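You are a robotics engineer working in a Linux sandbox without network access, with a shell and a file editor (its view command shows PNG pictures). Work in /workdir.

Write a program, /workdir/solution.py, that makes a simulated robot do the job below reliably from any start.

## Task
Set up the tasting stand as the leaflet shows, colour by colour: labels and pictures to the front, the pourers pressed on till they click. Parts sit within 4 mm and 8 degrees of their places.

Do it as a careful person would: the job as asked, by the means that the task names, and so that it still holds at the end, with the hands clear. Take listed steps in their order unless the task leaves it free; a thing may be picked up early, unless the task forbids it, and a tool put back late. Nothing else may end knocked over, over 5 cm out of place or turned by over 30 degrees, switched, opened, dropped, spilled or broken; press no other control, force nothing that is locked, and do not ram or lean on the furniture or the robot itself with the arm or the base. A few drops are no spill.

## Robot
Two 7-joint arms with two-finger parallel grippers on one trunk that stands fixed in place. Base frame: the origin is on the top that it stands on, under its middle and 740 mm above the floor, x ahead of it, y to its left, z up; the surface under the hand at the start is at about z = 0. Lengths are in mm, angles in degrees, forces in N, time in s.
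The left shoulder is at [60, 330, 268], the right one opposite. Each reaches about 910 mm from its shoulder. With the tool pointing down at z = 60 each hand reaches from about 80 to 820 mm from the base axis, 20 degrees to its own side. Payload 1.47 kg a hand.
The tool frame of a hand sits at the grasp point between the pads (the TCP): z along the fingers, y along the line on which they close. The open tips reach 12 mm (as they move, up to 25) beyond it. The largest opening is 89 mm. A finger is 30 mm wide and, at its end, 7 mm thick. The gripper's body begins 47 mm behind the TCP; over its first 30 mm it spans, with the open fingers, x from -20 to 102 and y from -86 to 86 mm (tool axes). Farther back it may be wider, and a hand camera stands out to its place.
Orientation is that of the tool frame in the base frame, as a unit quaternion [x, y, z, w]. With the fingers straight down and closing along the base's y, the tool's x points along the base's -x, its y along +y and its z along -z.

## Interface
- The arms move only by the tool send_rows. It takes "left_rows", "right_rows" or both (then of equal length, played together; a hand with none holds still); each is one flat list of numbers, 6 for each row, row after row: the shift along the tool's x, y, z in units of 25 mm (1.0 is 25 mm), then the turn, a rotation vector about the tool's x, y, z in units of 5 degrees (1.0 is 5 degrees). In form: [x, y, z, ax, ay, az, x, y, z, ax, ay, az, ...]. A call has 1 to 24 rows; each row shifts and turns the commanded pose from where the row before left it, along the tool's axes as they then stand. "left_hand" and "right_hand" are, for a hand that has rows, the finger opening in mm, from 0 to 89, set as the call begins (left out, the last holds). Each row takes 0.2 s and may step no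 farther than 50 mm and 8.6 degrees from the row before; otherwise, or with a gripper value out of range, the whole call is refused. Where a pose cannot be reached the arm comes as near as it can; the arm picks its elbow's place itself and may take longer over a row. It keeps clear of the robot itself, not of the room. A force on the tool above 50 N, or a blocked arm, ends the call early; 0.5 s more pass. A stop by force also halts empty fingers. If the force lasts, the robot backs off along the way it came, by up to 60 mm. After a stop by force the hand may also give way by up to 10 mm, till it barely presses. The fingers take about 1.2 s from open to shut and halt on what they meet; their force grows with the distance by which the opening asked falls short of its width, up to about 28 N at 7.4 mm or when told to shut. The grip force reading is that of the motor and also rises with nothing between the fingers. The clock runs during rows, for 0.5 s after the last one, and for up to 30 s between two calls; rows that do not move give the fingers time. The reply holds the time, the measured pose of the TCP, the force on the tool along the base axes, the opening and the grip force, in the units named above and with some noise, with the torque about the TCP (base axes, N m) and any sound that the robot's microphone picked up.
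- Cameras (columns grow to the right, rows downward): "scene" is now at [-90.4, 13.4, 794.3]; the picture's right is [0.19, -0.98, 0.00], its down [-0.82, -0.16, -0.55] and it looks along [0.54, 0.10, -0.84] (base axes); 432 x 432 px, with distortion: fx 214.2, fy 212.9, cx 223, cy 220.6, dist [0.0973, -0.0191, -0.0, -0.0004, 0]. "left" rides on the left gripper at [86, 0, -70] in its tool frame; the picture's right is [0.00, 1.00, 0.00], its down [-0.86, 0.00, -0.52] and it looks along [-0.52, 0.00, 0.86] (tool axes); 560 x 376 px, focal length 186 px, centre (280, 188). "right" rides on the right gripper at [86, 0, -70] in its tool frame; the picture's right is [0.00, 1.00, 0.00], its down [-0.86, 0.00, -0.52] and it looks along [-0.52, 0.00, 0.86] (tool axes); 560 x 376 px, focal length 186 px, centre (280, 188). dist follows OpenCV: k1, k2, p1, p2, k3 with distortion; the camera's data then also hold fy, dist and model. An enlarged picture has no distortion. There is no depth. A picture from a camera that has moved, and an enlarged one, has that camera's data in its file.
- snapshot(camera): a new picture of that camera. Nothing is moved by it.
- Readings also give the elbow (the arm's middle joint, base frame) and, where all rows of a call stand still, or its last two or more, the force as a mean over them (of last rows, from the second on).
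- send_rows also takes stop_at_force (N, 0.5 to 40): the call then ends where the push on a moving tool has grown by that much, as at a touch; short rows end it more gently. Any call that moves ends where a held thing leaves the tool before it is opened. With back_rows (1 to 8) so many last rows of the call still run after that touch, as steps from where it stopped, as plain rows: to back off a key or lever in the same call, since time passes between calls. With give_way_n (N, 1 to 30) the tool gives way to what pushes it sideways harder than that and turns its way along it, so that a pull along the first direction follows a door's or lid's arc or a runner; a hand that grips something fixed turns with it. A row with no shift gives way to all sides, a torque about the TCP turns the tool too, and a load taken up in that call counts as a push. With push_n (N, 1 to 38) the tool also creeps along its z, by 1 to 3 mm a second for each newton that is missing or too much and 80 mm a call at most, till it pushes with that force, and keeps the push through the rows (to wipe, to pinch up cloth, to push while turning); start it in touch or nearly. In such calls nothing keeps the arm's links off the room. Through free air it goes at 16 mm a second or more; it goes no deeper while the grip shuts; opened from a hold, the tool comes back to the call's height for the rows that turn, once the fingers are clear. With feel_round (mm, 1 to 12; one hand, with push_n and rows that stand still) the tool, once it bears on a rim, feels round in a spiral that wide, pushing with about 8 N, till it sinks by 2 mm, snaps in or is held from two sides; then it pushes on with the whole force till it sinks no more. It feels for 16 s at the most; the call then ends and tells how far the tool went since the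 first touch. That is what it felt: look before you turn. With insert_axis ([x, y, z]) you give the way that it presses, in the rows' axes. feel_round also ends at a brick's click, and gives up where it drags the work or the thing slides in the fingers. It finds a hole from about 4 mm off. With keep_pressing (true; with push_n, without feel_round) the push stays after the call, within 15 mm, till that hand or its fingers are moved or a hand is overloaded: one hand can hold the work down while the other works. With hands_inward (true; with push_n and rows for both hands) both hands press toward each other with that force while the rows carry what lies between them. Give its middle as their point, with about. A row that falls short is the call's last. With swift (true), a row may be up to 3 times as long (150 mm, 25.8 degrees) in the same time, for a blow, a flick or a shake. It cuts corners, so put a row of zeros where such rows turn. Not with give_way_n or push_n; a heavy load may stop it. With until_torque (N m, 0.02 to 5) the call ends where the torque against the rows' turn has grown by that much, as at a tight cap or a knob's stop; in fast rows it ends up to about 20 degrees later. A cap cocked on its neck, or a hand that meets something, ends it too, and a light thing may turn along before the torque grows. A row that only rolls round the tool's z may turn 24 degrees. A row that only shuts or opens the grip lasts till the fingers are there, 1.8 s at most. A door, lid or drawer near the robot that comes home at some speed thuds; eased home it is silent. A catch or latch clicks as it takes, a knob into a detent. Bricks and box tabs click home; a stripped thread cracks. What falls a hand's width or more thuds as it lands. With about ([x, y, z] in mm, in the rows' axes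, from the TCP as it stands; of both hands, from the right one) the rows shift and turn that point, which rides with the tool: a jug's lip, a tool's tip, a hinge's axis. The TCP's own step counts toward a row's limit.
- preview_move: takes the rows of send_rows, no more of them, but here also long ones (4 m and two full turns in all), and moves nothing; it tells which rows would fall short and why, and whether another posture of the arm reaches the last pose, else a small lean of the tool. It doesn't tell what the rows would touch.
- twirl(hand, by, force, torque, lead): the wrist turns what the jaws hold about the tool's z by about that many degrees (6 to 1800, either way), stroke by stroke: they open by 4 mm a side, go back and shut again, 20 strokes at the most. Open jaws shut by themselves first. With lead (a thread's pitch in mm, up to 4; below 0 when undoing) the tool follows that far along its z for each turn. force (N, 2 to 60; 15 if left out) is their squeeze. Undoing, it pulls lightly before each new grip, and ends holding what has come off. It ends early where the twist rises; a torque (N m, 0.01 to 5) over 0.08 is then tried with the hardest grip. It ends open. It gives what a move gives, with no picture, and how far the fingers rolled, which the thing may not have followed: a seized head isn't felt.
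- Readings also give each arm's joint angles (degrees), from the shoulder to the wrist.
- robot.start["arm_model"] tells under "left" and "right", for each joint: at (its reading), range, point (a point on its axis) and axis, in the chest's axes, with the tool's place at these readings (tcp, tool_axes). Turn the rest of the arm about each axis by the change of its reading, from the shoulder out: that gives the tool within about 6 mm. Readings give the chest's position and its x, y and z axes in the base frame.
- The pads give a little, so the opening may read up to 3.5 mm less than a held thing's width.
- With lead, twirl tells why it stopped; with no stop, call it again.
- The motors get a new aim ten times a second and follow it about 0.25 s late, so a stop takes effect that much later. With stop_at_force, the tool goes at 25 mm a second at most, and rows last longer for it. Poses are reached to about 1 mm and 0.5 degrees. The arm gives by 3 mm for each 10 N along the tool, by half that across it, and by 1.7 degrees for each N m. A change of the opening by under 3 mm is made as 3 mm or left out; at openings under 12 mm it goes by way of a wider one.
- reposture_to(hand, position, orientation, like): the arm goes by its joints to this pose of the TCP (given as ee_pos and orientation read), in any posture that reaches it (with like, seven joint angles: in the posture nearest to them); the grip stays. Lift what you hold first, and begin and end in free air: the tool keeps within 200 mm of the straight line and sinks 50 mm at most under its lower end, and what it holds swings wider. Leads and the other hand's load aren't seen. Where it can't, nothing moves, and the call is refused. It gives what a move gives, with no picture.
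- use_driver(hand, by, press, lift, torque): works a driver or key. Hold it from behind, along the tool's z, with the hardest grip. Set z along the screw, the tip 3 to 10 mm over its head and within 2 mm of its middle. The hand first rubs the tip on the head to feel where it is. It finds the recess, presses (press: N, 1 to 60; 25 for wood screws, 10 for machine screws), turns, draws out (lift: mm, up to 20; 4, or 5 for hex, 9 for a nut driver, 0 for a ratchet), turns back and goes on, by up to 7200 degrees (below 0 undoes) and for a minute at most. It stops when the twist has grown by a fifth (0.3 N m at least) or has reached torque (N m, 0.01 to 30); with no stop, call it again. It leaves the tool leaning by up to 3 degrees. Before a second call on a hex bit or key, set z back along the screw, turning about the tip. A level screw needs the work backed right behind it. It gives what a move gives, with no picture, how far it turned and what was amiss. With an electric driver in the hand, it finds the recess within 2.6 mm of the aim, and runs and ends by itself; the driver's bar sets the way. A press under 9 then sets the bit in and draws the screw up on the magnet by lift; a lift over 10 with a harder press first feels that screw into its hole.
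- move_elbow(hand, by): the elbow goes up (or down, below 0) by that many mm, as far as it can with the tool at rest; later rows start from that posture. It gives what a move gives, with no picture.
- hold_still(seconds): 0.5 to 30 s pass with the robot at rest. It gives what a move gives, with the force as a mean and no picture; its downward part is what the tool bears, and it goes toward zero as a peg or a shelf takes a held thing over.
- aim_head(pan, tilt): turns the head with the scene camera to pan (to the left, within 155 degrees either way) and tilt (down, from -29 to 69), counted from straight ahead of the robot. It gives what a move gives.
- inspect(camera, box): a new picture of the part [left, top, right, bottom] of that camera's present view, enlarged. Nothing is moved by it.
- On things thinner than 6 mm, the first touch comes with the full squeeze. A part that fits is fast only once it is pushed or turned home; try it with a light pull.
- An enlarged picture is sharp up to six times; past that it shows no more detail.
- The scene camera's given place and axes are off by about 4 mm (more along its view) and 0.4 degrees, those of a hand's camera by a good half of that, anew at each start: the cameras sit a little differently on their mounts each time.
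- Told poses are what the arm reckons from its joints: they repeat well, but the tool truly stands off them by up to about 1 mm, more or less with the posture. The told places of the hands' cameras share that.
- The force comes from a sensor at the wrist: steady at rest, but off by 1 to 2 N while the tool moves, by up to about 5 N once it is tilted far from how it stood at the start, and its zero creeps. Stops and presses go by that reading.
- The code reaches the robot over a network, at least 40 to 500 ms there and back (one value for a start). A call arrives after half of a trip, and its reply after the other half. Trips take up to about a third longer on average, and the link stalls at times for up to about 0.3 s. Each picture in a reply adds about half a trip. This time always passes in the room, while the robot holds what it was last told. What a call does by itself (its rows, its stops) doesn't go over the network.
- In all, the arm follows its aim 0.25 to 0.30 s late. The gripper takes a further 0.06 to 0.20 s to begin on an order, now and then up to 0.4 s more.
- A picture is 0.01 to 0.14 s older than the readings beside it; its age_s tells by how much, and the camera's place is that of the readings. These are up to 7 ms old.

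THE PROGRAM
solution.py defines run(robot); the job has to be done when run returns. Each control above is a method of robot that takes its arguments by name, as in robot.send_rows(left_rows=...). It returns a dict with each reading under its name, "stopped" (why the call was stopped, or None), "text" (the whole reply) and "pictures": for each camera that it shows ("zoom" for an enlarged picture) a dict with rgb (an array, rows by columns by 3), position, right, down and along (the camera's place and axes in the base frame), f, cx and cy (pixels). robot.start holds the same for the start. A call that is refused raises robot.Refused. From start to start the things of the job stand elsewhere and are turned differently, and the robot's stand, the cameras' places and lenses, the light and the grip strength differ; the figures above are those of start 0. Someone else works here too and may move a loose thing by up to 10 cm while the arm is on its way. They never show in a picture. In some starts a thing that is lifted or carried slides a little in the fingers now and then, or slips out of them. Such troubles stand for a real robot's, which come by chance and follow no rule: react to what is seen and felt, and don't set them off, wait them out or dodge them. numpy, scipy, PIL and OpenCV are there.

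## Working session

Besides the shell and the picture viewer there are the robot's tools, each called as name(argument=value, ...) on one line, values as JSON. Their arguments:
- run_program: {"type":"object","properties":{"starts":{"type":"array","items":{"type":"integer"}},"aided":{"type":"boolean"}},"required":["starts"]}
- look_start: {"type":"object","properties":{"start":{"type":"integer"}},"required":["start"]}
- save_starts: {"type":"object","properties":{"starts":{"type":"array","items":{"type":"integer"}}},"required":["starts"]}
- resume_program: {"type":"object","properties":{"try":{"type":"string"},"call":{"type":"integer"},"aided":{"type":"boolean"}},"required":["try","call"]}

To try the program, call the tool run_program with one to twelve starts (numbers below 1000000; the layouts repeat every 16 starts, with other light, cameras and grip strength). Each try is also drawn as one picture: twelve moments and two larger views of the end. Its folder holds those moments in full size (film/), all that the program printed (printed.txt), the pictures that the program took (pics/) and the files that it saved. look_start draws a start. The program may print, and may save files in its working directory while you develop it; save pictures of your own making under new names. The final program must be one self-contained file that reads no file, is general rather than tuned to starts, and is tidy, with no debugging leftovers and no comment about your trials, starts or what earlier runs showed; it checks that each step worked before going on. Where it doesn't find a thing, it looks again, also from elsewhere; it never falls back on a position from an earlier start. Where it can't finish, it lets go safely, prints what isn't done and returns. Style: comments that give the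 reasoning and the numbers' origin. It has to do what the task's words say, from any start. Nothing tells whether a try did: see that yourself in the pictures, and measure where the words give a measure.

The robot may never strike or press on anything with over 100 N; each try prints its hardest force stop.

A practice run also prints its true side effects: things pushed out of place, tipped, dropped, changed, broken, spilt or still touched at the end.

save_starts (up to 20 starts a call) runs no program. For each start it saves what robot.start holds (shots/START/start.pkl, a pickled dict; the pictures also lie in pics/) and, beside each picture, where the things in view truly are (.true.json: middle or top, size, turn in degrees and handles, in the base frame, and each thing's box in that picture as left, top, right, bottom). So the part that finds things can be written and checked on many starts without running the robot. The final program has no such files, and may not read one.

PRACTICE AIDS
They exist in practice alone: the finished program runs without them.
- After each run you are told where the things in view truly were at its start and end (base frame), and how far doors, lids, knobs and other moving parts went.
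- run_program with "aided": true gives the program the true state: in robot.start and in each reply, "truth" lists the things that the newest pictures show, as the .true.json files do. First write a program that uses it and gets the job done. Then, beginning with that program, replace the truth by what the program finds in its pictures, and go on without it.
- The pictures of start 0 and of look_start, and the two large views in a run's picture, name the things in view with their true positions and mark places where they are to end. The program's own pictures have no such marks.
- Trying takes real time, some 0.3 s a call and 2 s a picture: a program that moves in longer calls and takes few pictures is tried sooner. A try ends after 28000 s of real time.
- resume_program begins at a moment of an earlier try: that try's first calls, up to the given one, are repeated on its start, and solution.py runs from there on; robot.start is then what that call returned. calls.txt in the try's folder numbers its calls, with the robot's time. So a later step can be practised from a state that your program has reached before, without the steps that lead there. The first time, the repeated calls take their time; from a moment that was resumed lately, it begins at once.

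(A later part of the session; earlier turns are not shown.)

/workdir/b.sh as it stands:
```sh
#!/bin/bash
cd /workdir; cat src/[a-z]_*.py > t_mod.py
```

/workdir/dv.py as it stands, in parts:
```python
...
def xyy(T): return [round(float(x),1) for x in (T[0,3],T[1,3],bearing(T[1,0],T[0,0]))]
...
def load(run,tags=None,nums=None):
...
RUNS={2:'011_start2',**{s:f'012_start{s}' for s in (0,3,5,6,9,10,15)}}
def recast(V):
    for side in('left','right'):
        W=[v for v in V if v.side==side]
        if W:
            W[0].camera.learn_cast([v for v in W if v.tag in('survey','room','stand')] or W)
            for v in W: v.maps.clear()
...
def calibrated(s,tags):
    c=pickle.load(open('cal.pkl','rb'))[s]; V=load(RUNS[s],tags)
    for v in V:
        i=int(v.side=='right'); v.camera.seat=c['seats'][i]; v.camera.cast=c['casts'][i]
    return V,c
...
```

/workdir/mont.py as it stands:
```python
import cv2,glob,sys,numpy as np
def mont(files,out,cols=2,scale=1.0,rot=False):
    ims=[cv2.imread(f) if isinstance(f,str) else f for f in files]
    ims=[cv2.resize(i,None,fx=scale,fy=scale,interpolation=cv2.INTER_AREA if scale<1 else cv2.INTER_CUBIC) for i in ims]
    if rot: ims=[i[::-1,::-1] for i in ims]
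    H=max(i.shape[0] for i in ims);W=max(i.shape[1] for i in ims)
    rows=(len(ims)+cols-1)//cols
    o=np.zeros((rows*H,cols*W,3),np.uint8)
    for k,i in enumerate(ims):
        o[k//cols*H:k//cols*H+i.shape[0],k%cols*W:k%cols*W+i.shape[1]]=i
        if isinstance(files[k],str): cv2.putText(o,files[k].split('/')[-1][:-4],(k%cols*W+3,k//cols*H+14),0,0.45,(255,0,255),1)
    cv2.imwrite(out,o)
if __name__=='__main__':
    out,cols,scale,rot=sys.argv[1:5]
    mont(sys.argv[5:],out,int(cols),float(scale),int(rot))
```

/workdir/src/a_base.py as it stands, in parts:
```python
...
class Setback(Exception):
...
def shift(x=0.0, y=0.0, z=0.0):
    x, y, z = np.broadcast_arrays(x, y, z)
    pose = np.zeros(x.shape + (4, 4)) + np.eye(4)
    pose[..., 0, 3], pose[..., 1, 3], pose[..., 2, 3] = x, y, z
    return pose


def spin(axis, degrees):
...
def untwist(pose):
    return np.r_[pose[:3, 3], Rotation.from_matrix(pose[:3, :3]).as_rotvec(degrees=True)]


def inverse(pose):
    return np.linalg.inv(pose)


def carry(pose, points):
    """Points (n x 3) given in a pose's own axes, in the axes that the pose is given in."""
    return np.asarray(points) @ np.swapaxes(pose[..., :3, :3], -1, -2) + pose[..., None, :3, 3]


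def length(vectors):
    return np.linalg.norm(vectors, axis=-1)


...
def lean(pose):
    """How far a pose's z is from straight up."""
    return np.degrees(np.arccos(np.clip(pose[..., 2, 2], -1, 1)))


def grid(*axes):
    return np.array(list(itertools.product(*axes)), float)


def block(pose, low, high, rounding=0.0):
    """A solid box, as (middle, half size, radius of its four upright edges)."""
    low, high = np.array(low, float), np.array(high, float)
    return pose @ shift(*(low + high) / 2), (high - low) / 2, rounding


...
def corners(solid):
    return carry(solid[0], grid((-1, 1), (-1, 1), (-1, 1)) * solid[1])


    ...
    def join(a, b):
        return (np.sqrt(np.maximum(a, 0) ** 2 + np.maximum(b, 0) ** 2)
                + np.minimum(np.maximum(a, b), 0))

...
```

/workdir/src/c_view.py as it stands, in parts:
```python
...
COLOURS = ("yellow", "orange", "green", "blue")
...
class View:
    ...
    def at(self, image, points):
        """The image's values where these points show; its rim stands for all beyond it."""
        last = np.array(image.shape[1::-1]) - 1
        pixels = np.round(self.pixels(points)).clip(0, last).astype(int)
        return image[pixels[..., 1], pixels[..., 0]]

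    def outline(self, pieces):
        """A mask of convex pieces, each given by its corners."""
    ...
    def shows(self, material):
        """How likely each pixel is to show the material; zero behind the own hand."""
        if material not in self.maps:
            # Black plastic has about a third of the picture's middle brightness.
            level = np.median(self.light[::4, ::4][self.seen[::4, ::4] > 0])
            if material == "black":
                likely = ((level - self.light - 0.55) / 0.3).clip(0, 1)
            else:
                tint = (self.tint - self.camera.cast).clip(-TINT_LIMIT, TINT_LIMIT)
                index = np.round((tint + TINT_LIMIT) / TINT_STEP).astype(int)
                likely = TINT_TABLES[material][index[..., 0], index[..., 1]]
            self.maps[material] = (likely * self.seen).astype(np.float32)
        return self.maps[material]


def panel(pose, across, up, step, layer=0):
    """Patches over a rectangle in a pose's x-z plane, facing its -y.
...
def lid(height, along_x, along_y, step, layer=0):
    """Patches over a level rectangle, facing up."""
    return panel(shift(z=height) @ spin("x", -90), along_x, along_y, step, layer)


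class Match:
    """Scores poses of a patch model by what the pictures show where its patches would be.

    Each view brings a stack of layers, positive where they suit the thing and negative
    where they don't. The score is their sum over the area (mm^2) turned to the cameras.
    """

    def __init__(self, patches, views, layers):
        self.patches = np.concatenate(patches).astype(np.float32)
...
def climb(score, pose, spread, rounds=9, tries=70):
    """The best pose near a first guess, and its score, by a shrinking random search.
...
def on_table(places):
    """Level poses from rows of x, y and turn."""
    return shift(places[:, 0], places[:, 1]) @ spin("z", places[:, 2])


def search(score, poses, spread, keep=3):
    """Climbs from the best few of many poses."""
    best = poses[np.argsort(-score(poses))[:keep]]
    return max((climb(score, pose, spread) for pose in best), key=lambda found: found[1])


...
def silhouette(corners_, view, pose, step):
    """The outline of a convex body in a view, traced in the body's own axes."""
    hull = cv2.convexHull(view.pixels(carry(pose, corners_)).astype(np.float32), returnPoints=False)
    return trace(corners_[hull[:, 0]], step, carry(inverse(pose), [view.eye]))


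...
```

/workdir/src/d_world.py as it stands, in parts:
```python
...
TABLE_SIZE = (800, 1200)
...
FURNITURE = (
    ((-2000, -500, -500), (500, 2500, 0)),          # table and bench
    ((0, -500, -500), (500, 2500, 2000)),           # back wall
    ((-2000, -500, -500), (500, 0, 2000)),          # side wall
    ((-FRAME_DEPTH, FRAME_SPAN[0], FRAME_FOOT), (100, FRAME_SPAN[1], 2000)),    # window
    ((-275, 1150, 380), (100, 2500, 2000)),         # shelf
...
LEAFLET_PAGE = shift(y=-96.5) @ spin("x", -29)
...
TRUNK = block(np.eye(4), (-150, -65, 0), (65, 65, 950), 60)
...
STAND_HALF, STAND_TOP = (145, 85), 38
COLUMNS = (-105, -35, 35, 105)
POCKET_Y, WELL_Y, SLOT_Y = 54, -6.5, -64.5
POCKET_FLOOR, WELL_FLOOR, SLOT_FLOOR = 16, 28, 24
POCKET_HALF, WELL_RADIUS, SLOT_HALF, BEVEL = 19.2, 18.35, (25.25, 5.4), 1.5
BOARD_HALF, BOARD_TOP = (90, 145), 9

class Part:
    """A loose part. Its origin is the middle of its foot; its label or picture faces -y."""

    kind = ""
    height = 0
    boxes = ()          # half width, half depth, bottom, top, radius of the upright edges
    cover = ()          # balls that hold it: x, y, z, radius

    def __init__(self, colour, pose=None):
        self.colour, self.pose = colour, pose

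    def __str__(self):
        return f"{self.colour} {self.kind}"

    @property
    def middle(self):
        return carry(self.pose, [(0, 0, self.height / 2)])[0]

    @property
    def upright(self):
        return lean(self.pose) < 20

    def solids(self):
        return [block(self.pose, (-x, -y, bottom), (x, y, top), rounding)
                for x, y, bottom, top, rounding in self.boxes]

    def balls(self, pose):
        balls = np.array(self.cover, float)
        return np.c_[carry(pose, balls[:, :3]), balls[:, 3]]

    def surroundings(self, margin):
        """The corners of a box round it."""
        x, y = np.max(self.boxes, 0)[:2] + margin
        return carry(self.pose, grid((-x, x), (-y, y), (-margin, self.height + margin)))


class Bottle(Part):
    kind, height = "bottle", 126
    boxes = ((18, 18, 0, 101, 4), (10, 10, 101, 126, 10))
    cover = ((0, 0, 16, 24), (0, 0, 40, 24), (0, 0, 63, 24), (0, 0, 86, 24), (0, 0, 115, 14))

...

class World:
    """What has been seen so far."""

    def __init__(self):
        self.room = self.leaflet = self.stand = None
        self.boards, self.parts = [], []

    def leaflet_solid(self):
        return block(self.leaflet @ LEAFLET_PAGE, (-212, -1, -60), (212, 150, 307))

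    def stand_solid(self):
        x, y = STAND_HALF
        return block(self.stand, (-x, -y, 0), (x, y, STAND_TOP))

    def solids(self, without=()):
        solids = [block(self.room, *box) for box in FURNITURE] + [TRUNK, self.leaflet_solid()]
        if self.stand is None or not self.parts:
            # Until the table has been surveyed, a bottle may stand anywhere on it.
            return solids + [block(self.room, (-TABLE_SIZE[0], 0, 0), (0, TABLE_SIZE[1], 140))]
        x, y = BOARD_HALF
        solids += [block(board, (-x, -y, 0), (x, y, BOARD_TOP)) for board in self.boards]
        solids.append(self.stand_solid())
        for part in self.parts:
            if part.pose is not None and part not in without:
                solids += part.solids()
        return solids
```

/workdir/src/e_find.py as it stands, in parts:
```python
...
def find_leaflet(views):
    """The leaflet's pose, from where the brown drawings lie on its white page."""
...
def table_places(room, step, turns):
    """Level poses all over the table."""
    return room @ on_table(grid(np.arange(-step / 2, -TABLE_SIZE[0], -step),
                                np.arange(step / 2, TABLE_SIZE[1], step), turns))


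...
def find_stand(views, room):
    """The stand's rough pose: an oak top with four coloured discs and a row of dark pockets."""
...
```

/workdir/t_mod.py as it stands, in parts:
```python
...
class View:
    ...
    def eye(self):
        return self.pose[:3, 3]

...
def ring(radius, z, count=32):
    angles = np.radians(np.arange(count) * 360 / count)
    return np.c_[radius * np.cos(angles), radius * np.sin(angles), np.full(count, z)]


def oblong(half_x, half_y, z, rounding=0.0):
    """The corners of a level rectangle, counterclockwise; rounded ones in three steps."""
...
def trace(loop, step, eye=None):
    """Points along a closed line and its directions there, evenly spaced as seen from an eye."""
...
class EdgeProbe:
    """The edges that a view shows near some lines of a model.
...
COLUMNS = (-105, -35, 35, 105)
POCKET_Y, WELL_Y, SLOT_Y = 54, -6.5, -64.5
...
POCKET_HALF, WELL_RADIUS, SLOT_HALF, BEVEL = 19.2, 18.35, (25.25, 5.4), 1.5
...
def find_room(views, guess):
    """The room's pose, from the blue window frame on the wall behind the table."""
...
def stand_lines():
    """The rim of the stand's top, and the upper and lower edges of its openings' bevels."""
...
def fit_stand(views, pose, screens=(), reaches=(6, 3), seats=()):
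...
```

View /workdir/v/m.png

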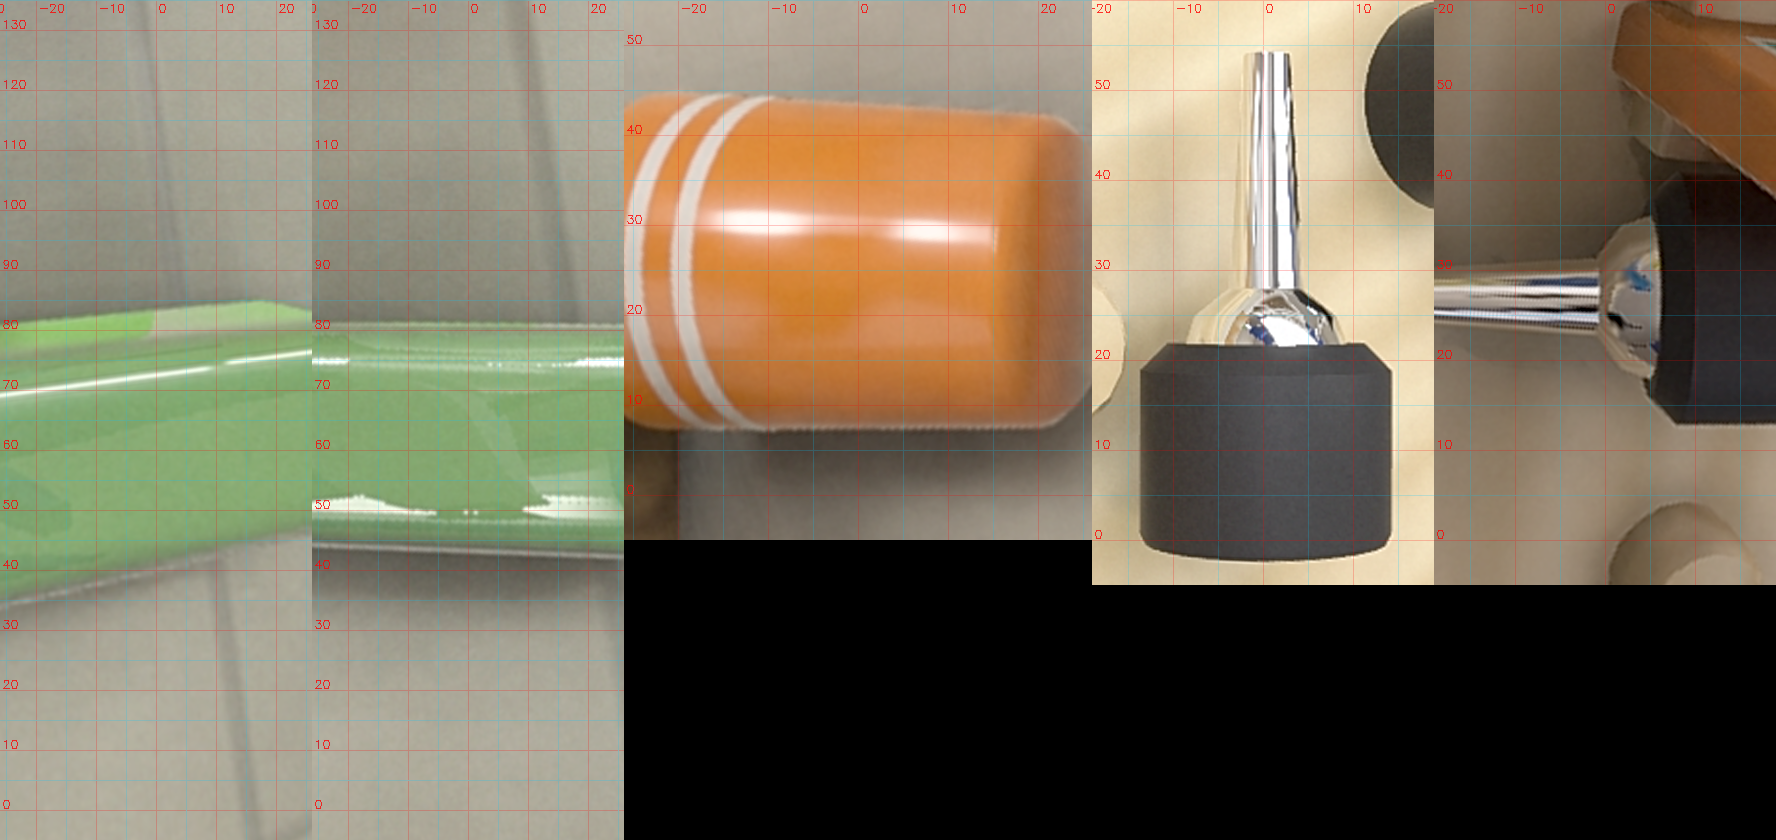

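View /workdir/v/a.png

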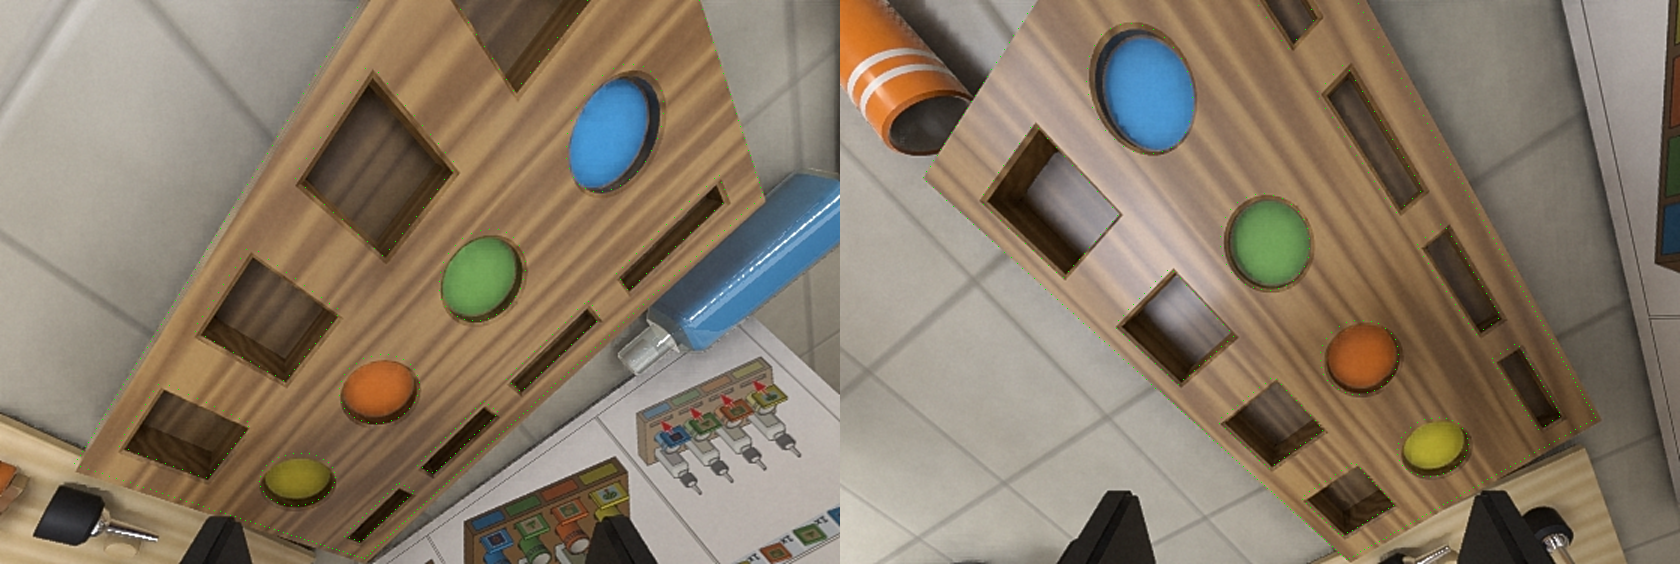

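```bash
cd /workdir && python3 - <<'E'
from dv import *
for s in (9,0,6):
    V,c=calibrated(s,['survey','stand']); C=[v for v in V if v.tag=='stand']; cams=list({v.side:v.camera for v in V}.values())
    for views,re in((V,(10,10,7,5,4,3)),(C,(10,6,4,3)),(C,(12,10,8,6,4,3))):
        for k in cams: k.seat=np.eye(4)
        p2,f=fit_stand(views,c['stand']@shift(2,2),reaches=re,seats=cams)
        print(s,xyy(p2),untwist(cams[1].seat).round(2).tolist(),' '.join('%s(%.1f %.1f|%.2f)'%(v.side[0],*xyy(inverse(p2)@q)[:2],f) for v in C for q,f in [fit_stand([v],p2,reaches=(4,3))]))
# geometry profiles
acc={}
for s in (2,3,5,10,15):
    V,c=calibrated(s,['stand'])
    up,lo=stand_lines()
    for v in V:
        for nm,L in(('up',up),):
            pr=EdgeProbe(v,c['stand'],L,3); P=carry(inverse(c['stand']),pr.points); A=pr.across@c['stand'][:3,:3]
            cx=np.array(COLUMNS)[np.abs(P[:,:1]-COLUMNS).argmin(1)]
            row=np.where((np.abs(P[:,0])>144)|(np.abs(P[:,1])>84),3,np.where(P[:,1]>25,0,np.where(P[:,1]>-40,1,2)))
            ctr=np.c_[np.where(row==3,0,cx),np.array([POCKET_Y,WELL_Y,SLOT_Y,0])[row]]; d=(P[:,:2]-ctr)/np.array([(1,1),(1,1),(26.75,6.9),(145,85)])[row]
            ax=np.abs(d).argmax(1); sg=np.sign(d[np.arange(len(d)),ax]); g=A[np.arange(len(d)),ax]*sg
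            for i in range(len(P)):
                if abs(g[i])>0.7: acc.setdefault((row[i],ax[i],sg[i] if ax[i] else 0),[]).append(np.interp(np.arange(-2.4,1.7,0.2)*g[i],pr.offsets,gaussian_filter1d(pr.strength[i],0.8)))
print(np.arange(-2.4,1.7,0.2).round(1).tolist())
for k in sorted(acc): print([int(x) for x in k],(np.mean(acc[k],0)*100).round().astype(int).tolist())
# depths: chroma edge of discs / pocket floor edges
for nm,loopf in(('well',lambda z:ring(WELL_RADIUS,z)+(0,WELL_Y,0)),('pocket',lambda z:oblong(POCKET_HALF,POCKET_HALF,z)+(0,POCKET_Y,0)),('slot',lambda z:oblong(*SLOT_HALF,z)+(0,SLOT_Y,0))):
    res=[]
    VV=[(v,c) for s in (2,5,10) for V,c in [calibrated(s,['stand'])] for v in V]
    for z in range(6,35,1):
        L=np.concatenate([trace(loopf(z)+(x,0,0),4) for x in COLUMNS])
        res.append(int(100*np.mean([EdgeProbe(v,c['stand'],L,2).strength[:,21:30].max(1).mean() for v,c in VV])))
    print(nm,dict(zip(range(6,35),res)))
E
```

```text
9 [371.9, 2.4, 86.8] [0.29, 2.05, -4.46, 0.0, -0.07, -0.17] r(-0.1 -0.5|0.73) r(-0.4 0.1|0.55) r(-2.5 -0.5|0.61) l(-0.0 0.0|0.77) l(0.2 -0.0|0.76) l(-0.2 0.2|0.76)
9 [372.9, 1.4, 86.6] [-1.14, 0.24, -2.92, -0.04, 0.06, 0.04] r(-0.4 -0.4|0.82) r(-0.3 -0.3|0.79) r(0.1 -0.2|0.79) l(-0.1 1.0|0.75) l(2.3 0.7|0.71) l(0.5 0.1|0.74)
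9 [372.9, 1.4, 86.6] [-1.13, 0.22, -2.92, -0.05, 0.05, 0.05] r(-0.4 -0.4|0.81) r(-0.3 -0.3|0.80) r(0.2 -0.2|0.79) l(-0.1 0.9|0.75) l(2.3 0.7|0.71) l(0.5 0.1|0.73)
0 [419.3, 129.9, -83.9] [-0.24, 0.48, -3.71, 0.13, 0.1, -0.15] r(-0.3 0.5|0.74) r(0.6 1.2|0.66) r(0.3 0.2|0.73) l(0.1 -0.3|0.80) l(-0.2 -0.1|0.86) l(0.1 -0.2|0.84)
0 [419.4, 129.8, -84.1] [-0.01, 0.26, -3.74, 0.09, 0.02, -0.04] r(-0.3 0.4|0.74) r(0.5 1.0|0.67) r(0.2 0.2|0.73) l(0.1 -0.3|0.80) l(-0.2 -0.3|0.86) l(-0.1 -0.3|0.85)
0 [419.4, 129.8, -84.1] [-0.03, 0.27, -3.74, 0.09, 0.02, -0.04] r(-0.3 0.4|0.74) r(0.6 1.1|0.67) r(0.2 0.2|0.73) l(0.1 -0.3|0.81) l(-0.2 -0.3|0.86) l(-0.1 -0.3|0.85)
6 [261.3, 116.4, -65.2] [-2.38, 2.89, -6.28, -0.04, 0.1, -0.1] r(0.3 0.2|0.81) r(-0.0 0.2|0.72) r(-0.0 0.1|0.78) l(-0.2 0.0|0.76) l(-0.3 -0.1|0.80) l(-0.0 -0.3|0.79)
6 [261.3, 116.5, -65.3] [-2.31, 2.93, -6.31, -0.03, 0.07, -0.03] r(0.3 0.1|0.82) r(0.0 0.2|0.73) r(0.1 0.1|0.78) l(-0.2 -0.1|0.75) l(-0.3 -0.1|0.81) l(0.1 -0.2|0.80)
6 [261.3, 116.5, -65.3] [-2.31, 2.91, -6.32, -0.04, 0.08, -0.04] r(0.4 0.1|0.81) r(0.0 0.2|0.72) r(0.1 0.1|0.78) l(-0.2 -0.1|0.75) l(-0.3 -0.1|0.80) l(0.1 -0.2|0.80)
[-2.4, -2.2, -2.0, -1.8, -1.6, -1.4, -1.2, -1.0, -0.8, -0.6, -0.4, -0.2, 0.0, 0.2, 0.4, 0.6, 0.8, 1.0, 1.2, 1.4, 1.6]
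[0, 0, 0] [6, 6, 6, 6, 6, 6, 6, 6, 6, 7, 7, 8, 11, 13, 9, 5, 3, 2, 1, 1, 1]
[0, 1, -1] [4, 5, 6, 7, 7, 9, 9, 7, 7, 7, 8, 10, 12, 13, 10, 6, 2, 1, 1, 1, 1]
[0, 1, 1] [7, 8, 10, 10, 7, 5, 5, 4, 4, 4, 5, 9, 13, 12, 10, 6, 3, 2, 2, 3, 3]
[1, 0, 0] [7, 7, 6, 6, 6, 6, 6, 6, 7, 8, 10, 12, 12, 10, 7, 4, 2, 1, 1, 1, 1]
[1, 1, -1] [8, 6, 5, 5, 6, 7, 7, 7, 10, 12, 12, 12, 8, 4, 2, 1, 1, 1, 2, 2, 2]
[1, 1, 1] [8, 8, 8, 7, 6, 6, 7, 7, 7, 6, 6, 8, 10, 12, 11, 9, 6, 3, 2, 2, 3]
[2, 0, 0] [8, 6, 6, 6, 6, 6, 5, 7, 7, 6, 8, 9, 11, 12, 8, 3, 2, 1, 1, 1, 1]
[2, 1, -1] [6, 4, 3, 5, 6, 6, 5, 4, 3, 5, 10, 12, 11, 10, 5, 2, 2, 2, 3, 3, 4]
[2, 1, 1] [5, 4, 4, 3, 3, 6, 7, 7, 5, 7, 9, 9, 10, 9, 9, 7, 5, 2, 1, 1, 2]
[3, 0, 0] [1, 1, 1, 1, 1, 1, 1, 2, 4, 6, 9, 14, 16, 13, 9, 5, 3, 2, 1, 1, 1]
[3, 1, -1] [2, 2, 2, 2, 1, 1, 1, 1, 1, 2, 5, 10, 16, 15, 12, 9, 6, 3, 1, 1, 1]
[3, 1, 1] [4, 3, 4, 3, 2, 3, 4, 3, 5, 7, 13, 17, 16, 10, 6, 4, 2, 1, 1, 1, 1]
well {6: 28, 7: 28, 8: 28, 9: 28, 10: 28, 11: 28, 12: 29, 13: 28, 14: 30, 15: 30, 16: 31, 17: 32, 18: 32, 19: 34, 20: 36, 21: 37, 22: 37, 23: 39, 24: 40, 25: 39, 26: 41, 27: 47, 28: 48, 29: 46, 30: 50, 31: 51, 32: 44, 33: 41, 34: 45}
pocket {6: 33, 7: 33, 8: 32, 9: 33, 10: 33, 11: 33, 12: 33, 13: 35, 14: 43, 15: 46, 16: 41, 17: 38, 18: 37, 19: 41, 20: 41, 21: 39, 22: 36, 23: 39, 24: 39, 25: 39, 26: 38, 27: 38, 28: 42, 29: 45, 30: 45, 31: 41, 32: 44, 33: 50, 34: 50}
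slot {6: 22, 7: 24, 8: 26, 9: 26, 10: 22, 11: 21, 12: 22, 13: 22, 14: 24, 15: 26, 16: 28, 17: 29, 18: 29, 19: 31, 20: 33, 21: 31, 22: 29, 23: 32, 24: 31, 25: 28, 26: 38, 27: 51, 28: 46, 29: 42, 30: 46, 31: 44, 32: 47, 33: 45, 34: 47}
```

```bash
cd /workdir/src && python3 - <<'E'
s=open('c_view.py').read()
s=s.replace('''class Match:''','''def casing(half_x, half_y, bottom, top, step):
    """Patches over the four sides and the bottom of a box."""
    sides = [panel(spin("z", turn) @ shift(y=-depth), (-width, width), (bottom, top), step)
             for turn, (width, depth) in zip((0, 90, 180, 270), [(half_x, half_y), (half_y, half_x)] * 2)]
    return sides + [panel(shift(z=bottom) @ spin("x", 90), (-half_x, half_x), (-half_y, half_y), step)]


def lathe(profile, step, layer=0):
    """Patches over a turned shape; its (radius, z) profile runs up the outside."""
    patches = []
    for start, end in zip(np.array(profile), np.array(profile[1:])):
        count = max(1, round(length(end - start) / step))
        wider, higher = (end - start) / count
        for radius, z in np.linspace(start, end, 2 * count + 1)[1::2]:
            ways = ring(1, 1, max(3, round(2 * np.pi * radius / step)))
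            normals = ways * (higher, higher, -wider) * 2 * np.pi * radius / len(ways)
            patches.append(np.c_[ways * (radius, radius, z), normals, np.full(len(ways), layer)])
    return np.concatenate(patches)


class Match:''')
s=s.replace('''                likely = ((level - self.light - 0.55) / 0.3).clip(0, 1)
''','''                plain = ((0.3 - length(self.tint - self.camera.cast)) / 0.12).clip(0, 1)
                likely = ((level - self.light - 0.55) / 0.35).clip(0, 1) * plain
''')
open('c_view.py','w').write(s)
s=open('d_world.py').read()
a=s.index('class Part:'); b=s.index('class World:')
s=s[:a]+'''class Part:
    """A loose part. Its origin is the middle of its foot; its label or picture faces -y."""

    kind = ""
    height = 0
    symmetry = 0        # the turn after which its shape is the same; 0 if it is round
    boxes = ()          # half width, half depth, bottom, top, radius of the upright edges
    cover = ()          # balls that hold it: x, y, z, radius
    rests = ()          # the ways it can lie: how it is tipped, and how high its middle is then
    skin = ()           # patches; those of layer 0 show its colour, those of layer 1 don't
    shells = ()         # convex bodies that give outlines, and whether each has its colour
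    rims = ()           # closed lines on its top

    def __init__(self, colour, pose=None):
        self.colour, self.pose = colour, pose

    def __str__(self):
        return f"{self.colour} {self.kind}"

    @property
    def middle(self):
        return carry(self.pose, [(0, 0, self.height / 2)])[0]

    @property
    def upright(self):
        return lean(self.pose) < 20

    def solids(self):
        return [block(self.pose, (-x, -y, bottom), (x, y, top), rounding)
                for x, y, bottom, top, rounding in self.boxes]

    def balls(self, pose):
        balls = np.array(self.cover, float)
        return np.c_[carry(pose, balls[:, :3]), balls[:, 3]]

    def pieces(self, margin, pose=None):
        """Convex pieces that hold it, for masking it in pictures."""
        return [carry(self.pose if pose is None else pose,
                      np.concatenate([oblong(x + margin, y + margin, z, rounding + margin)
                                      for z in (bottom - margin, top + margin)]))
                for x, y, bottom, top, rounding in self.boxes]

    def probes(self, view, pose, reach, screens):
        probes = [EdgeProbe(view, pose, silhouette(body, view, pose, 2), reach,
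                            self.colour if coloured else None, screens)
                  for body, coloured in self.shells]
        if carry(inverse(pose), [view.eye])[0, 2] > self.height + 15:
            probes += [EdgeProbe(view, pose, trace(rim, 1.5), reach, None, screens)
                       for rim in self.rims]
        return probes


def turned(*profile):
    return np.concatenate([ring(radius, z) for radius, z in profile])


class Bottle(Part):
    kind, height, symmetry = "bottle", 126, 90
    boxes = ((18, 18, 0, 101, 4), (10, 10, 101, 126, 10))
    cover = ((0, 0, 16, 24), (0, 0, 40, 24), (0, 0, 63, 24), (0, 0, 86, 24), (0, 0, 115, 14))
    rests = ((spin("y", 90), 18),)
    skin = (*casing(16, 16, 3, 96, 10), lathe(((17.5, 96), (10, 99)), 8),
            lathe(((9.5, 104), (9.5, 126), (0, 126)), 10, layer=1))
    shells = ((np.r_[oblong(18, 18, 0, 4), oblong(18, 18, 95, 4), ring(10, 103)], False),
              (np.r_[oblong(16.3, 16.3, 4, 3), oblong(16.3, 16.3, 94, 3)], True),
              (turned((9.5, 104), (9.5, 126)), False))
    rims = (ring(8, 126),)


class Pourer(Part):
    kind, height = "pourer", 54
    boxes = ((14, 14, 0, 22, 14), (4.5, 4.5, 22, 54, 4.5))
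    cover = ((0, 0, 11, 17), (0, 0, 42, 13))
    rests = ((spin("y", 90), 14), (spin("y", 107), 11))
    skin = (lathe(((0, 0), (14, 0), (14, 19), (9, 22)), 6), lathe(((8.5, 22), (0, 29)), 6, layer=1))
    shells = ((turned((14, 0), (14, 19), (11, 22)), True), (turned((3.4, 28), (2.4, 54)), False))


class Cup(Part):
    kind, height = "cup", 50
    boxes = ((18, 18, 0, 25, 18), (19.6, 19.6, 25, 50, 19.6))
    cover = ((0, 0, 15, 21), (0, 0, 36, 24))
    rests = ((spin("y", 85), 18), (spin("y", 180), 25))
    skin = (lathe(((0, 0), (15.5, 0), (19.7, 50), (16.5, 50)), 8),
            lathe(((16.5, 50), (0, 50)), 8, layer=1))
    shells = ((turned((15.7, 0.5), (19.7, 50)), True),)
    rims = (ring(17.5, 50),)


class Tile(Part):
    kind, height, symmetry = "tile", 42, 180
    boxes = ((24, 4.5, 0, 42, 1),)
    cover = tuple(grid((-12, 12), [0], (11, 31), [15]))
    rests = ((spin("x", -90), 4.5),)
    skin = (*casing(24, 4.5, 0, 42, 7), lid(42, (-24, 24), (-4.5, 4.5), 5))
    shells = ((np.r_[oblong(24, 4.5, 0.5, 1), oblong(24, 4.5, 41, 1), oblong(23, 3.5, 42)], True),)


'''+s[b:]
s=s.replace("54, -6.5, -64.5","54, -6.2, -64.5").replace("16, 28, 24","15, 28, 27")
s=s.replace('''    def solids(self, without=()):
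        solids = [block(self.room''','''    def floor(self, points):
        """The height of what lies under these points: table, board or stand."""
        heights = np.zeros(len(points))
        tops = [(board, BOARD_HALF, BOARD_TOP) for board in self.boards]
        for pose, half, top in tops + [(self.stand, STAND_HALF, STAND_TOP)]:
            heights[(np.abs(carry(inverse(pose), points)[:, :2]) < half).all(1)] = top
        return heights

    def screens(self, without=()):
        """What may stand between a camera and a part."""
        return [self.stand_solid(), self.leaflet_solid()] + [
            solid for part in self.parts if part.pose is not None and part not in without
            for solid in part.solids()]

    def solids(self, without=()):
        solids = [block(self.room''')
s=s.replace('''        solids = [block(self.room, *box) for box in FURNITURE] + [TRUNK, self.leaflet_solid()]
        if self.stand is None or not self.parts:
            # Until the table has been surveyed, a bottle may stand anywhere on it.
            return solids + [block(self.room, (-TABLE_SIZE[0], 0, 0), (0, TABLE_SIZE[1], 140))]
''','''        doubt = np.array([self.doubt, self.doubt, 0])
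        solids = [block(self.room, low - doubt, high + doubt) for low, high in FURNITURE] + [TRUNK]
        if not self.surveyed:       # a bottle may stand anywhere on the table
            table = block(self.room, (-TABLE_SIZE[0], 0, 0), (0, TABLE_SIZE[1], 140))
            return solids + [table, self.leaflet_solid()]
''')
a=s.index("        solids.append(self.stand_solid())"); b=s.index("        return solids\n",a)
s=s[:a]+"        return solids + self.screens(without)\n"+s[b+len("        return solids\n"):]
s=s.replace("        self.boards, self.parts = [], []\n","        self.boards, self.parts = [], []\n        self.doubt = 0      # how far the furniture may be from where it is thought to be\n        self.surveyed = False\n")
open('d_world.py','w').write(s)
E
cat >> e_find.py <<'E'
def find_boards(views, room):
    """The two pine boards that the parts come on."""
    x, y = BOARD_HALF
    patches = [lid(BOARD_TOP, (-x, x), (-y, y), 12)]
    layers = [[view.shows("pine") - 1.2 * view.shows("grey") - 0.1 * view.shows("oak")]
              for view in views]
    match = Match(patches, views, layers)
    poses = table_places(room, 30, range(0, 180, 15))
    scores = Match([patches[0][::7]], views, layers)(poses)
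    boards = []
    for _ in range(2):
        boards.append(search(match, poses[np.argsort(-scores)[:10]], (12, 12, 0, 0, 0, 6))[0])
        scores[length(poses[:, :2, 3] - boards[-1][:2, 3]) < 2 * y] = -np.inf
    return boards


def open_table(view, world, known=()):
    """Where a view shows the table top, less all that has a part's colours without being one."""
    table = carry(world.room, grid((-TABLE_SIZE[0], 30), (-30, TABLE_SIZE[1] + 20), [0]))
    x, y = STAND_HALF
    decoys = [corners(TRUNK), carry(world.leaflet @ LEAFLET_PAGE, grid((-205, 205), [0], (18, 305))),
              carry(world.stand, grid((-x, x), (-y - 1, -y + 1), (4, STAND_TOP - 4)))]
    well = turned((WELL_RADIUS + 3, WELL_FLOOR), (WELL_RADIUS + 3, STAND_TOP))
    decoys += [carry(world.stand, well + (column, WELL_Y, 0)) for column in COLUMNS]
    decoys += [piece for part in known for piece in part.pieces(3)]
    return view.seen * view.outline([table]) * (1 - view.outline(decoys))


def colour_layers(view, colour, mask):
    """Layers for a part's skin. Another colour says nothing: that part may stand in front."""
    own = view.shows(colour)
    bare = (view.shows("grey") + view.shows("pine") + view.shows("oak")) * (1 - own)
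    return np.array([(own - 0.35 * bare) * mask, -0.5 * own * mask])


def colour_spots(views, masks, colour, world):
    """Up to twelve places over which most views show a colour."""
    spots = table_places(world.room, 8, [0])[:, :3, 3]
    spots[:, 2] = world.floor(spots)
    points = spots + grid([0], [0], (12, 20) if colour == "black" else (8, 24, 42, 90))[:, None]
    hits = sum(view.at(cv2.blur(view.shows(colour) * mask, (9, 9)), points)
               for view, mask in zip(views, masks))
    votes = (hits / (0.5 + sum(view.at(mask, points) for view, mask in zip(views, masks)))).max(0)
    found = []
    while len(found) < 12 and votes.max() > 0.22:
        found.append(spots[votes.argmax()])
        votes[length(spots - found[-1]) < 32] = 0
    return found


def settle(part, match, world, spot):
    """For each way a part can stand or lie near a spot, its best pose there and the score."""
    to_foot = shift(z=-part.height / 2)

    def score(poses):
        return match(poses @ to_foot)

    found = []
    for tip, height in ((np.eye(4), part.height / 2), *part.rests):
        level = abs(tip[2, 2]) > 0.9
        places = grid((-16, -8, 0, 8, 16), (-16, -8, 0, 8, 16),
                      range(0, max(part.symmetry, 1) if level else 360, 20))
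        poses = shift(*spot[:2]) @ on_table(places) @ tip
        poses[:, 2, 3] = world.floor(poses[:, :3, 3]) + height
        pose, best = search(score, poses, (5, 5, 0, 0, 0, 9), keep=1 if level else 2)
        if not level:       # it may be propped on something; that has to fit clearly better
            propped, better = climb(score, pose, (5, 5, 10, 11, 11, 6), rounds=12)
            if better > 1.1 * abs(best):
                pose, best = propped, better / 1.1
        found.append((pose @ to_foot, best))
    return found


def find_parts(views, world, wanted):
    """Gives the wanted parts their rough poses, or None where they don't show.

    Within a colour the best fitting part is taken first and then masked out, so a bottle
    can't pass for its cup as well.
    """
    for part in wanted:
        part.pose = None
    for colour in (*COLOURS, "black"):
        missing = [part for part in wanted if part.colour == colour]
        if not missing:
            continue
        known = [part for part in world.parts if part.pose is not None
                 and colour in (part.colour, "black")]
        masks = [open_table(view, world, known) for view in views]
        layers = [colour_layers(view, colour, mask) for view, mask in zip(views, masks)]
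        spots = colour_spots(views, masks, colour, world)
        offers = {}
        for part in missing:
            if part.kind not in offers and spots:
                match = Match(part.skin, views, layers)
                offers[part.kind] = np.array([pose for spot in spots
                                              for pose, _ in settle(part, match, world, spot)])
        while missing and spots:
            scores = [Match(part.skin, views, layers)(offers[part.kind]) for part in missing]
            best = int(np.argmax([score.max() for score in scores]))
            part = missing.pop(best)
            part.pose, part.score = offers[part.kind][scores[best].argmax()], scores[best].max()
            part.full = Match(part.skin, views, [(mask, 0 * mask) for mask in masks])(part.pose[None])[0]
            layers = [np.where(view.outline(part.pieces(3)), np.minimum(stack, 0), stack)
                      for view, stack in zip(views, layers)]


E
cd /workdir; ./b.sh; cat > t1.py <<'E'
from dv import *
out={}
for s,r in RUNS.items():
    V=load(r,['room','survey','stand']); recast(V)
    L=[l for l in open(f'runs/{r}/printed.txt') if l.startswith('room')][-1]; room=on_table(np.array([json.loads(L[5:L.index(']')+1])]))[0]
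    S=[v for v in V if v.tag=='survey']; C=[v for v in V if v.tag=='stand']
    p,sc=find_stand(S,room); cams=[V[0].camera,V[1].camera]
    for c in cams:
        W=[v for v in S+C if v.camera is c]
        if W: p2,f=fit_stand(W,p,reaches=(10,6,4,3),seats=[c])
    out[s]=dict(room=room,stand=p2,seats=[c.seat for c in cams],casts=[c.cast for c in cams],boards=find_boards(S,room),leaflet=find_leaflet(V[:10])[0])
    print(s,xyy(out[s]['leaflet']),[xyy(b) for b in out[s]['boards']],[(t['name'],t['centre'][:2],t['yaw'],t['size']) for t in V[-1].truth.values() if 'board' in t['name']])
pickle.dump(out,open('cal.pkl','wb'))
E
python3 t1.py
cat >> dv.py <<'E'
def make_world(c):
    w=World(); w.room,w.stand,w.boards,w.leaflet=c['room'],c['stand'],c['boards'],c['leaflet']; w.surveyed=True
    w.parts=[k(c) for k in (Bottle,Cup,Tile) for c in COLOURS]+[Pourer('black') for _ in range(4)]
    for p,T in zip(w.parts,c.get('parts',[])): p.pose=T
    return w
def all_truth(s): return pickle.load(open(sorted(glob.glob(f'runs/{RUNS[s]}/views/*.pkl'))[-1],'rb'))['truth']
def truth_of(p,T):
    c=[t for t in T.values() if t['name'].startswith(p.colour) and t['name'].endswith(p.kind)]
    return min(c,key=lambda t:length(p.middle-t['centre'])) if c else None
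E
cat > t2.py <<'E'
from dv import *
import sys
cal=pickle.load(open('cal.pkl','rb'))
for s in RUNS:
    V,c=calibrated(s,['survey']); w=make_world(c); T=all_truth(s)
    t=time.time(); find_parts(V,w,w.parts); o=[]
    for p in w.parts:
        tr=truth_of(p,T); e=length(p.middle-tr['centre']) if tr else 999
        bad=e>6 or abs(lean(p.pose)-tr['tilt'])>10
        o.append('%s%s:%d/%.2f'%(p.colour[0],p.kind[0],p.score/100,p.score/p.full)+(' !!(%d mm, %d vs %d)'%(e,lean(p.pose),tr['tilt'] if tr else -1) if bad else ''))
    print(s,'%.0fs'%(time.time()-t),' '.join(o)); cal[s]['parts']=[p.pose for p in w.parts]
pickle.dump(cal,open('cal.pkl','wb'))
E
python3 t2.py
```

```text
2 [556.3, 49.4, -54.6] [[461.3, -349.2, 120.2], [190.3, 201.3, 123.9]] [('pourer board', [460.0, -355.0], -60.0, [180.0, 290.0, 19.0]), ('bottle board', [192.0, 205.0], -57.0, [180.0, 290.0, 9.0])]
0 [632.8, 87.1, -91.7] [[321.5, -184.1, 92.4], [427.3, 404.7, 87.6]] []
3 [631.1, 14.7, -93.6] [[437.1, 348.7, 91.3], [336.1, -257.3, 71.6]] []
5 [618.5, 53.1, -92.3] [[405.0, 384.5, 87.5], [327.3, -240.0, 83.8]] [('pourer board', [328.0, -242.0], -96.0, [180.0, 290.0, 19.0]), ('bottle board', [407.0, 384.0], -92.0, [180.0, 290.0, 9.0])]
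6 [556.8, 80.0, -82.8] [[294.7, 419.6, 93.9], [283.3, -188.2, 86.7]] []
9 [604.6, -97.2, -102.0] [[451.0, 302.6, 79.4], [278.5, -248.8, 77.3]] []
10 [565.6, 22.4, -57.2] [[215.8, 194.9, 121.0], [452.3, -368.5, 124.1]] [('pourer board', [457.0, -369.0], -55.0, [180.0, 290.0, 19.0]), ('bottle board', [213.0, 194.0], -60.0, [180.0, 290.0, 9.0])]
15 [619.3, 99.8, -86.1] [[343.8, -145.2, 94.2], [387.2, 409.4, 92.5]] []
2 8s yb:0/nan !!(370 mm, 0 vs 0) ob:31/0.35 !!(12 mm, 0 vs 0) gb:135/0.96 !!(33 mm, 90 vs 90) bb:45/0.37 yc:0/nan !!(384 mm, 0 vs 0) oc:10/0.34 gc:0/nan !!(977 mm, 0 vs 0) bc:61/0.98 yt:0/nan !!(1019 mm, 0 vs 0) ot:16/0.65 gt:14/0.74 bt:16/0.79 bp:14/0.86 !!(28 mm, 90 vs 107) bp:12/0.53 !!(302 mm, 107 vs 0) bp:11/0.55 !!(323 mm, 90 vs 0) bp:5/0.75 !!(361 mm, 107 vs 0)
0 7s yb:80/0.59 ob:37/0.68 gb:34/0.32 !!(26 mm, 169 vs 0) bb:109/0.81 yc:17/0.44 oc:3/0.17 !!(502 mm, 85 vs 0) gc:7/0.32 bc:9/0.40 yt:28/0.90 ot:19/0.93 !!(913 mm, 71 vs 0) gt:21/0.82 bt:25/0.73 bp:16/0.79 bp:16/0.77 !!(70 mm, 0 vs 0) bp:15/0.98 !!(307 mm, 107 vs 0) bp:15/0.70
3 8s yb:104/0.75 ob:44/0.85 !!(579 mm, 80 vs 0) gb:2/0.03 !!(147 mm, 0 vs 0) bb:107/0.94 yc:15/0.46 oc:36/0.63 gc:33/0.50 !!(153 mm, 75 vs 0) bc:15/0.38 yt:22/0.80 ot:12/0.34 !!(675 mm, 0 vs 0) gt:21/0.60 bt:20/0.66 bp:25/0.81 bp:19/0.71 bp:18/0.68 bp:15/0.65 !!(70 mm, 0 vs 0)
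5 8s yb:53/0.67 !!(25 mm, 90 vs 90) ob:82/0.65 !!(28 mm, 117 vs 63) gb:51/0.50 bb:132/0.81 yc:15/0.22 !!(161 mm, 180 vs 0) oc:52/0.81 gc:9/0.44 bc:19/0.28 !!(738 mm, 80 vs 85) yt:29/0.85 ot:13/0.87 !!(949 mm, 103 vs 0) gt:23/0.76 bt:72/0.90 !!(737 mm, 110 vs 0) bp:19/0.82 !!(8 mm, 107 vs 90) bp:16/0.76 bp:16/0.73 bp:15/0.72
6 8s yb:32/0.58 ob:9/0.51 !!(615 mm, 91 vs 90) gb:47/0.45 bb:63/0.49 !!(32 mm, 90 vs 90) yc:20/0.40 oc:1/0.28 !!(407 mm, 180 vs 0) gc:9/0.25 bc:47/0.96 yt:23/0.84 ot:2/0.42 !!(924 mm, 113 vs 0) gt:17/0.60 bt:20/0.66 bp:16/0.90 bp:15/0.80 bp:12/0.83 !!(373 mm, 107 vs 0) bp:11/0.56 !!(358 mm, 90 vs 0)
9 8s yb:38/0.41 !!(30 mm, 104 vs 90) ob:40/0.72 gb:1/0.01 !!(110 mm, 0 vs 0) bb:112/0.75 yc:0/nan !!(1035 mm, 0 vs 0) oc:55/0.68 gc:18/0.30 !!(117 mm, 79 vs 0) bc:0/nan !!(894 mm, 0 vs 0) yt:23/0.91 ot:3/0.88 !!(723 mm, 102 vs 0) gt:17/0.82 !!(7 mm, 161 vs 0) bt:23/0.64 bp:16/0.77 !!(4 mm, 107 vs 90) bp:12/0.86 !!(286 mm, 107 vs 0) bp:7/0.90 !!(390 mm, 107 vs 0) bp:6/0.83 !!(389 mm, 107 vs 0)
10 8s yb:48/0.66 ob:11/0.76 !!(639 mm, 83 vs 0) gb:108/0.86 bb:72/0.66 yc:61/0.77 oc:0/nan !!(497 mm, 0 vs 0) gc:0/nan !!(338 mm, 0 vs 0) bc:30/0.46 yt:6/0.98 ot:11/0.57 !!(932 mm, 91 vs 0) gt:15/0.79 bt:15/0.74 bp:17/0.83 bp:16/0.79 bp:14/0.95 !!(296 mm, 107 vs 0) bp:12/0.77
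15 8s yb:51/0.70 ob:17/0.76 !!(521 mm, 88 vs 61) gb:79/0.86 !!(24 mm, 98 vs 90) bb:104/0.85 yc:9/0.41 oc:10/0.72 !!(431 mm, 84 vs 0) gc:0/-0.00 !!(172 mm, 85 vs 0) bc:21/0.58 yt:27/0.87 ot:8/0.83 !!(755 mm, 104 vs 0) gt:17/0.86 bt:25/0.70 bp:16/0.79 bp:15/0.73 !!(70 mm, 0 vs 0) bp:15/0.72 bp:7/1.00 !!(414 mm, 90 vs 0)/workdir/t2.py:10: RuntimeWarning: invalid value encountered in scalar divide
  o.append('%s%s:%d/%.2f'%(p.colour[0],p.kind[0],p.score/100,p.score/p.full)+(' !!(%d mm, %d vs %d)'%(e,lean(p.pose),tr['tilt'] if tr else -1) if bad else ''))
```

```bash
cd /workdir; python3 - <<'E'
from dv import *
for s in RUNS:
    c=pickle.load(open('cal.pkl','rb'))[s]; w=make_world(c); T=all_truth(s)
    print(s,[(p.colour[:3]+p.kind[0],carry(inverse(w.room),[p.middle])[0].astype(int).tolist()) for p in w.parts if truth_of(p,T) and length(p.middle-truth_of(p,T)['centre'])>200])
# table edges in the room frame, from wood/floor boundaries
for s in RUNS:
    V,c=calibrated(s,['survey','room']); o=[]
    room,sc=find_room(V,c['room']@shift(-60))
    def edge(P):
        r=[]
        for v in V[4:]:
            Q=carry(room,P); m=v.at(v.seen,Q)
            if m.min()>0: r.append(v.at(v.shows('grey'),Q).sum())
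        return int(np.median(r)) if r else None
    t=np.arange(0,160)
    print(s,xyy(c['room']),xyy(room),'left',[edge(np.c_[0*t+x,1120+t,0*t]) for x in(-150,-400,-600)],'front',[edge(np.c_[-720-t,0*t+y,0*t]) for y in (300,400,700,1000,1150)])
E
```

```text
2 [('yelb', [-297, 1234, 63]), ('yelc', [-298, 1234, 25]), ('grec', [-730, 47, 25]), ('yelt', [-297, 1242, 21]), ('blap', [-16, 231, 11]), ('blap', [-7, 148, 14]), ('blap', [-18, 34, 11])]
0 [('orac', [-721, 1188, 18]), ('orat', [-747, 1189, 10]), ('blap', [-3, 377, 11])]
3 [('orab', [-744, 1191, 11]), ('orat', [-222, 951, 30])]
5 [('bluc', [-434, 228, 28]), ('orat', [-754, 1211, -5]), ('blut', [-521, 962, 16])]
6 [('orab', [-811, 876, 12]), ('orac', [-810, 949, 25]), ('orat', [-738, 1197, -11]), ('blap', [-10, -13, 11]), ('blap', [13, 51, 1])]
9 [('yelc', [-704, 9, 25]), ('bluc', [-665, -24, 25]), ('orat', [-805, 962, 5]), ('blap', [5, 290, 11]), ('blap', [-36, 657, 11]), ('blap', [3, -3, 11])]
10 [('orab', [-809, 643, 14]), ('orac', [-116, 1233, 25]), ('grec', [-227, 1234, 25]), ('orat', [-725, 1197, -3]), ('blap', [-2, 356, 11])]
15 [('orab', [-811, 868, 9]), ('orac', [-725, 1206, 3]), ('orat', [-797, 1039, 7]), ('blap', [9, 683, 14])]
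2 [964.4, -367.7, 33.3] [957.2, -371.7, 33.5] left [None, None, 74] front [74, None, 125, 71, None]
0 [717.2, -490.2, -2.4] [719.3, -493.8, -1.5] left [55, 58, 60] front [75, 73, 69, None, None]
3 [703.1, -543.9, -5.0] [701.5, -545.7, -5.0] left [50, 24, 21] front [84, 86, 91, 98, None]
5 [712.4, -524.7, -1.5] [710.5, -523.6, -3.1] left [64, 56, 51] front [97, 91, 95, None, None]
6 [696.9, -430.2, 5.2] [696.6, -431.7, 5.2] left [55, 54, None] front [75, 80, 120, None, None]
9 [590.7, -626.2, -11.5] [594.4, -633.8, -11.0] left [63, 64, None] front [114, 70, 76, None, None]
10 [930.7, -411.5, 29.6] [945.2, -414.1, 30.7] left [None, None, 73] front [None, None, 85, 58, 48]
15 [739.5, -471.9, 2.0] [737.9, -472.4, 2.1] left [65, 71, 69] front [76, 77, 73, 69, None]
```

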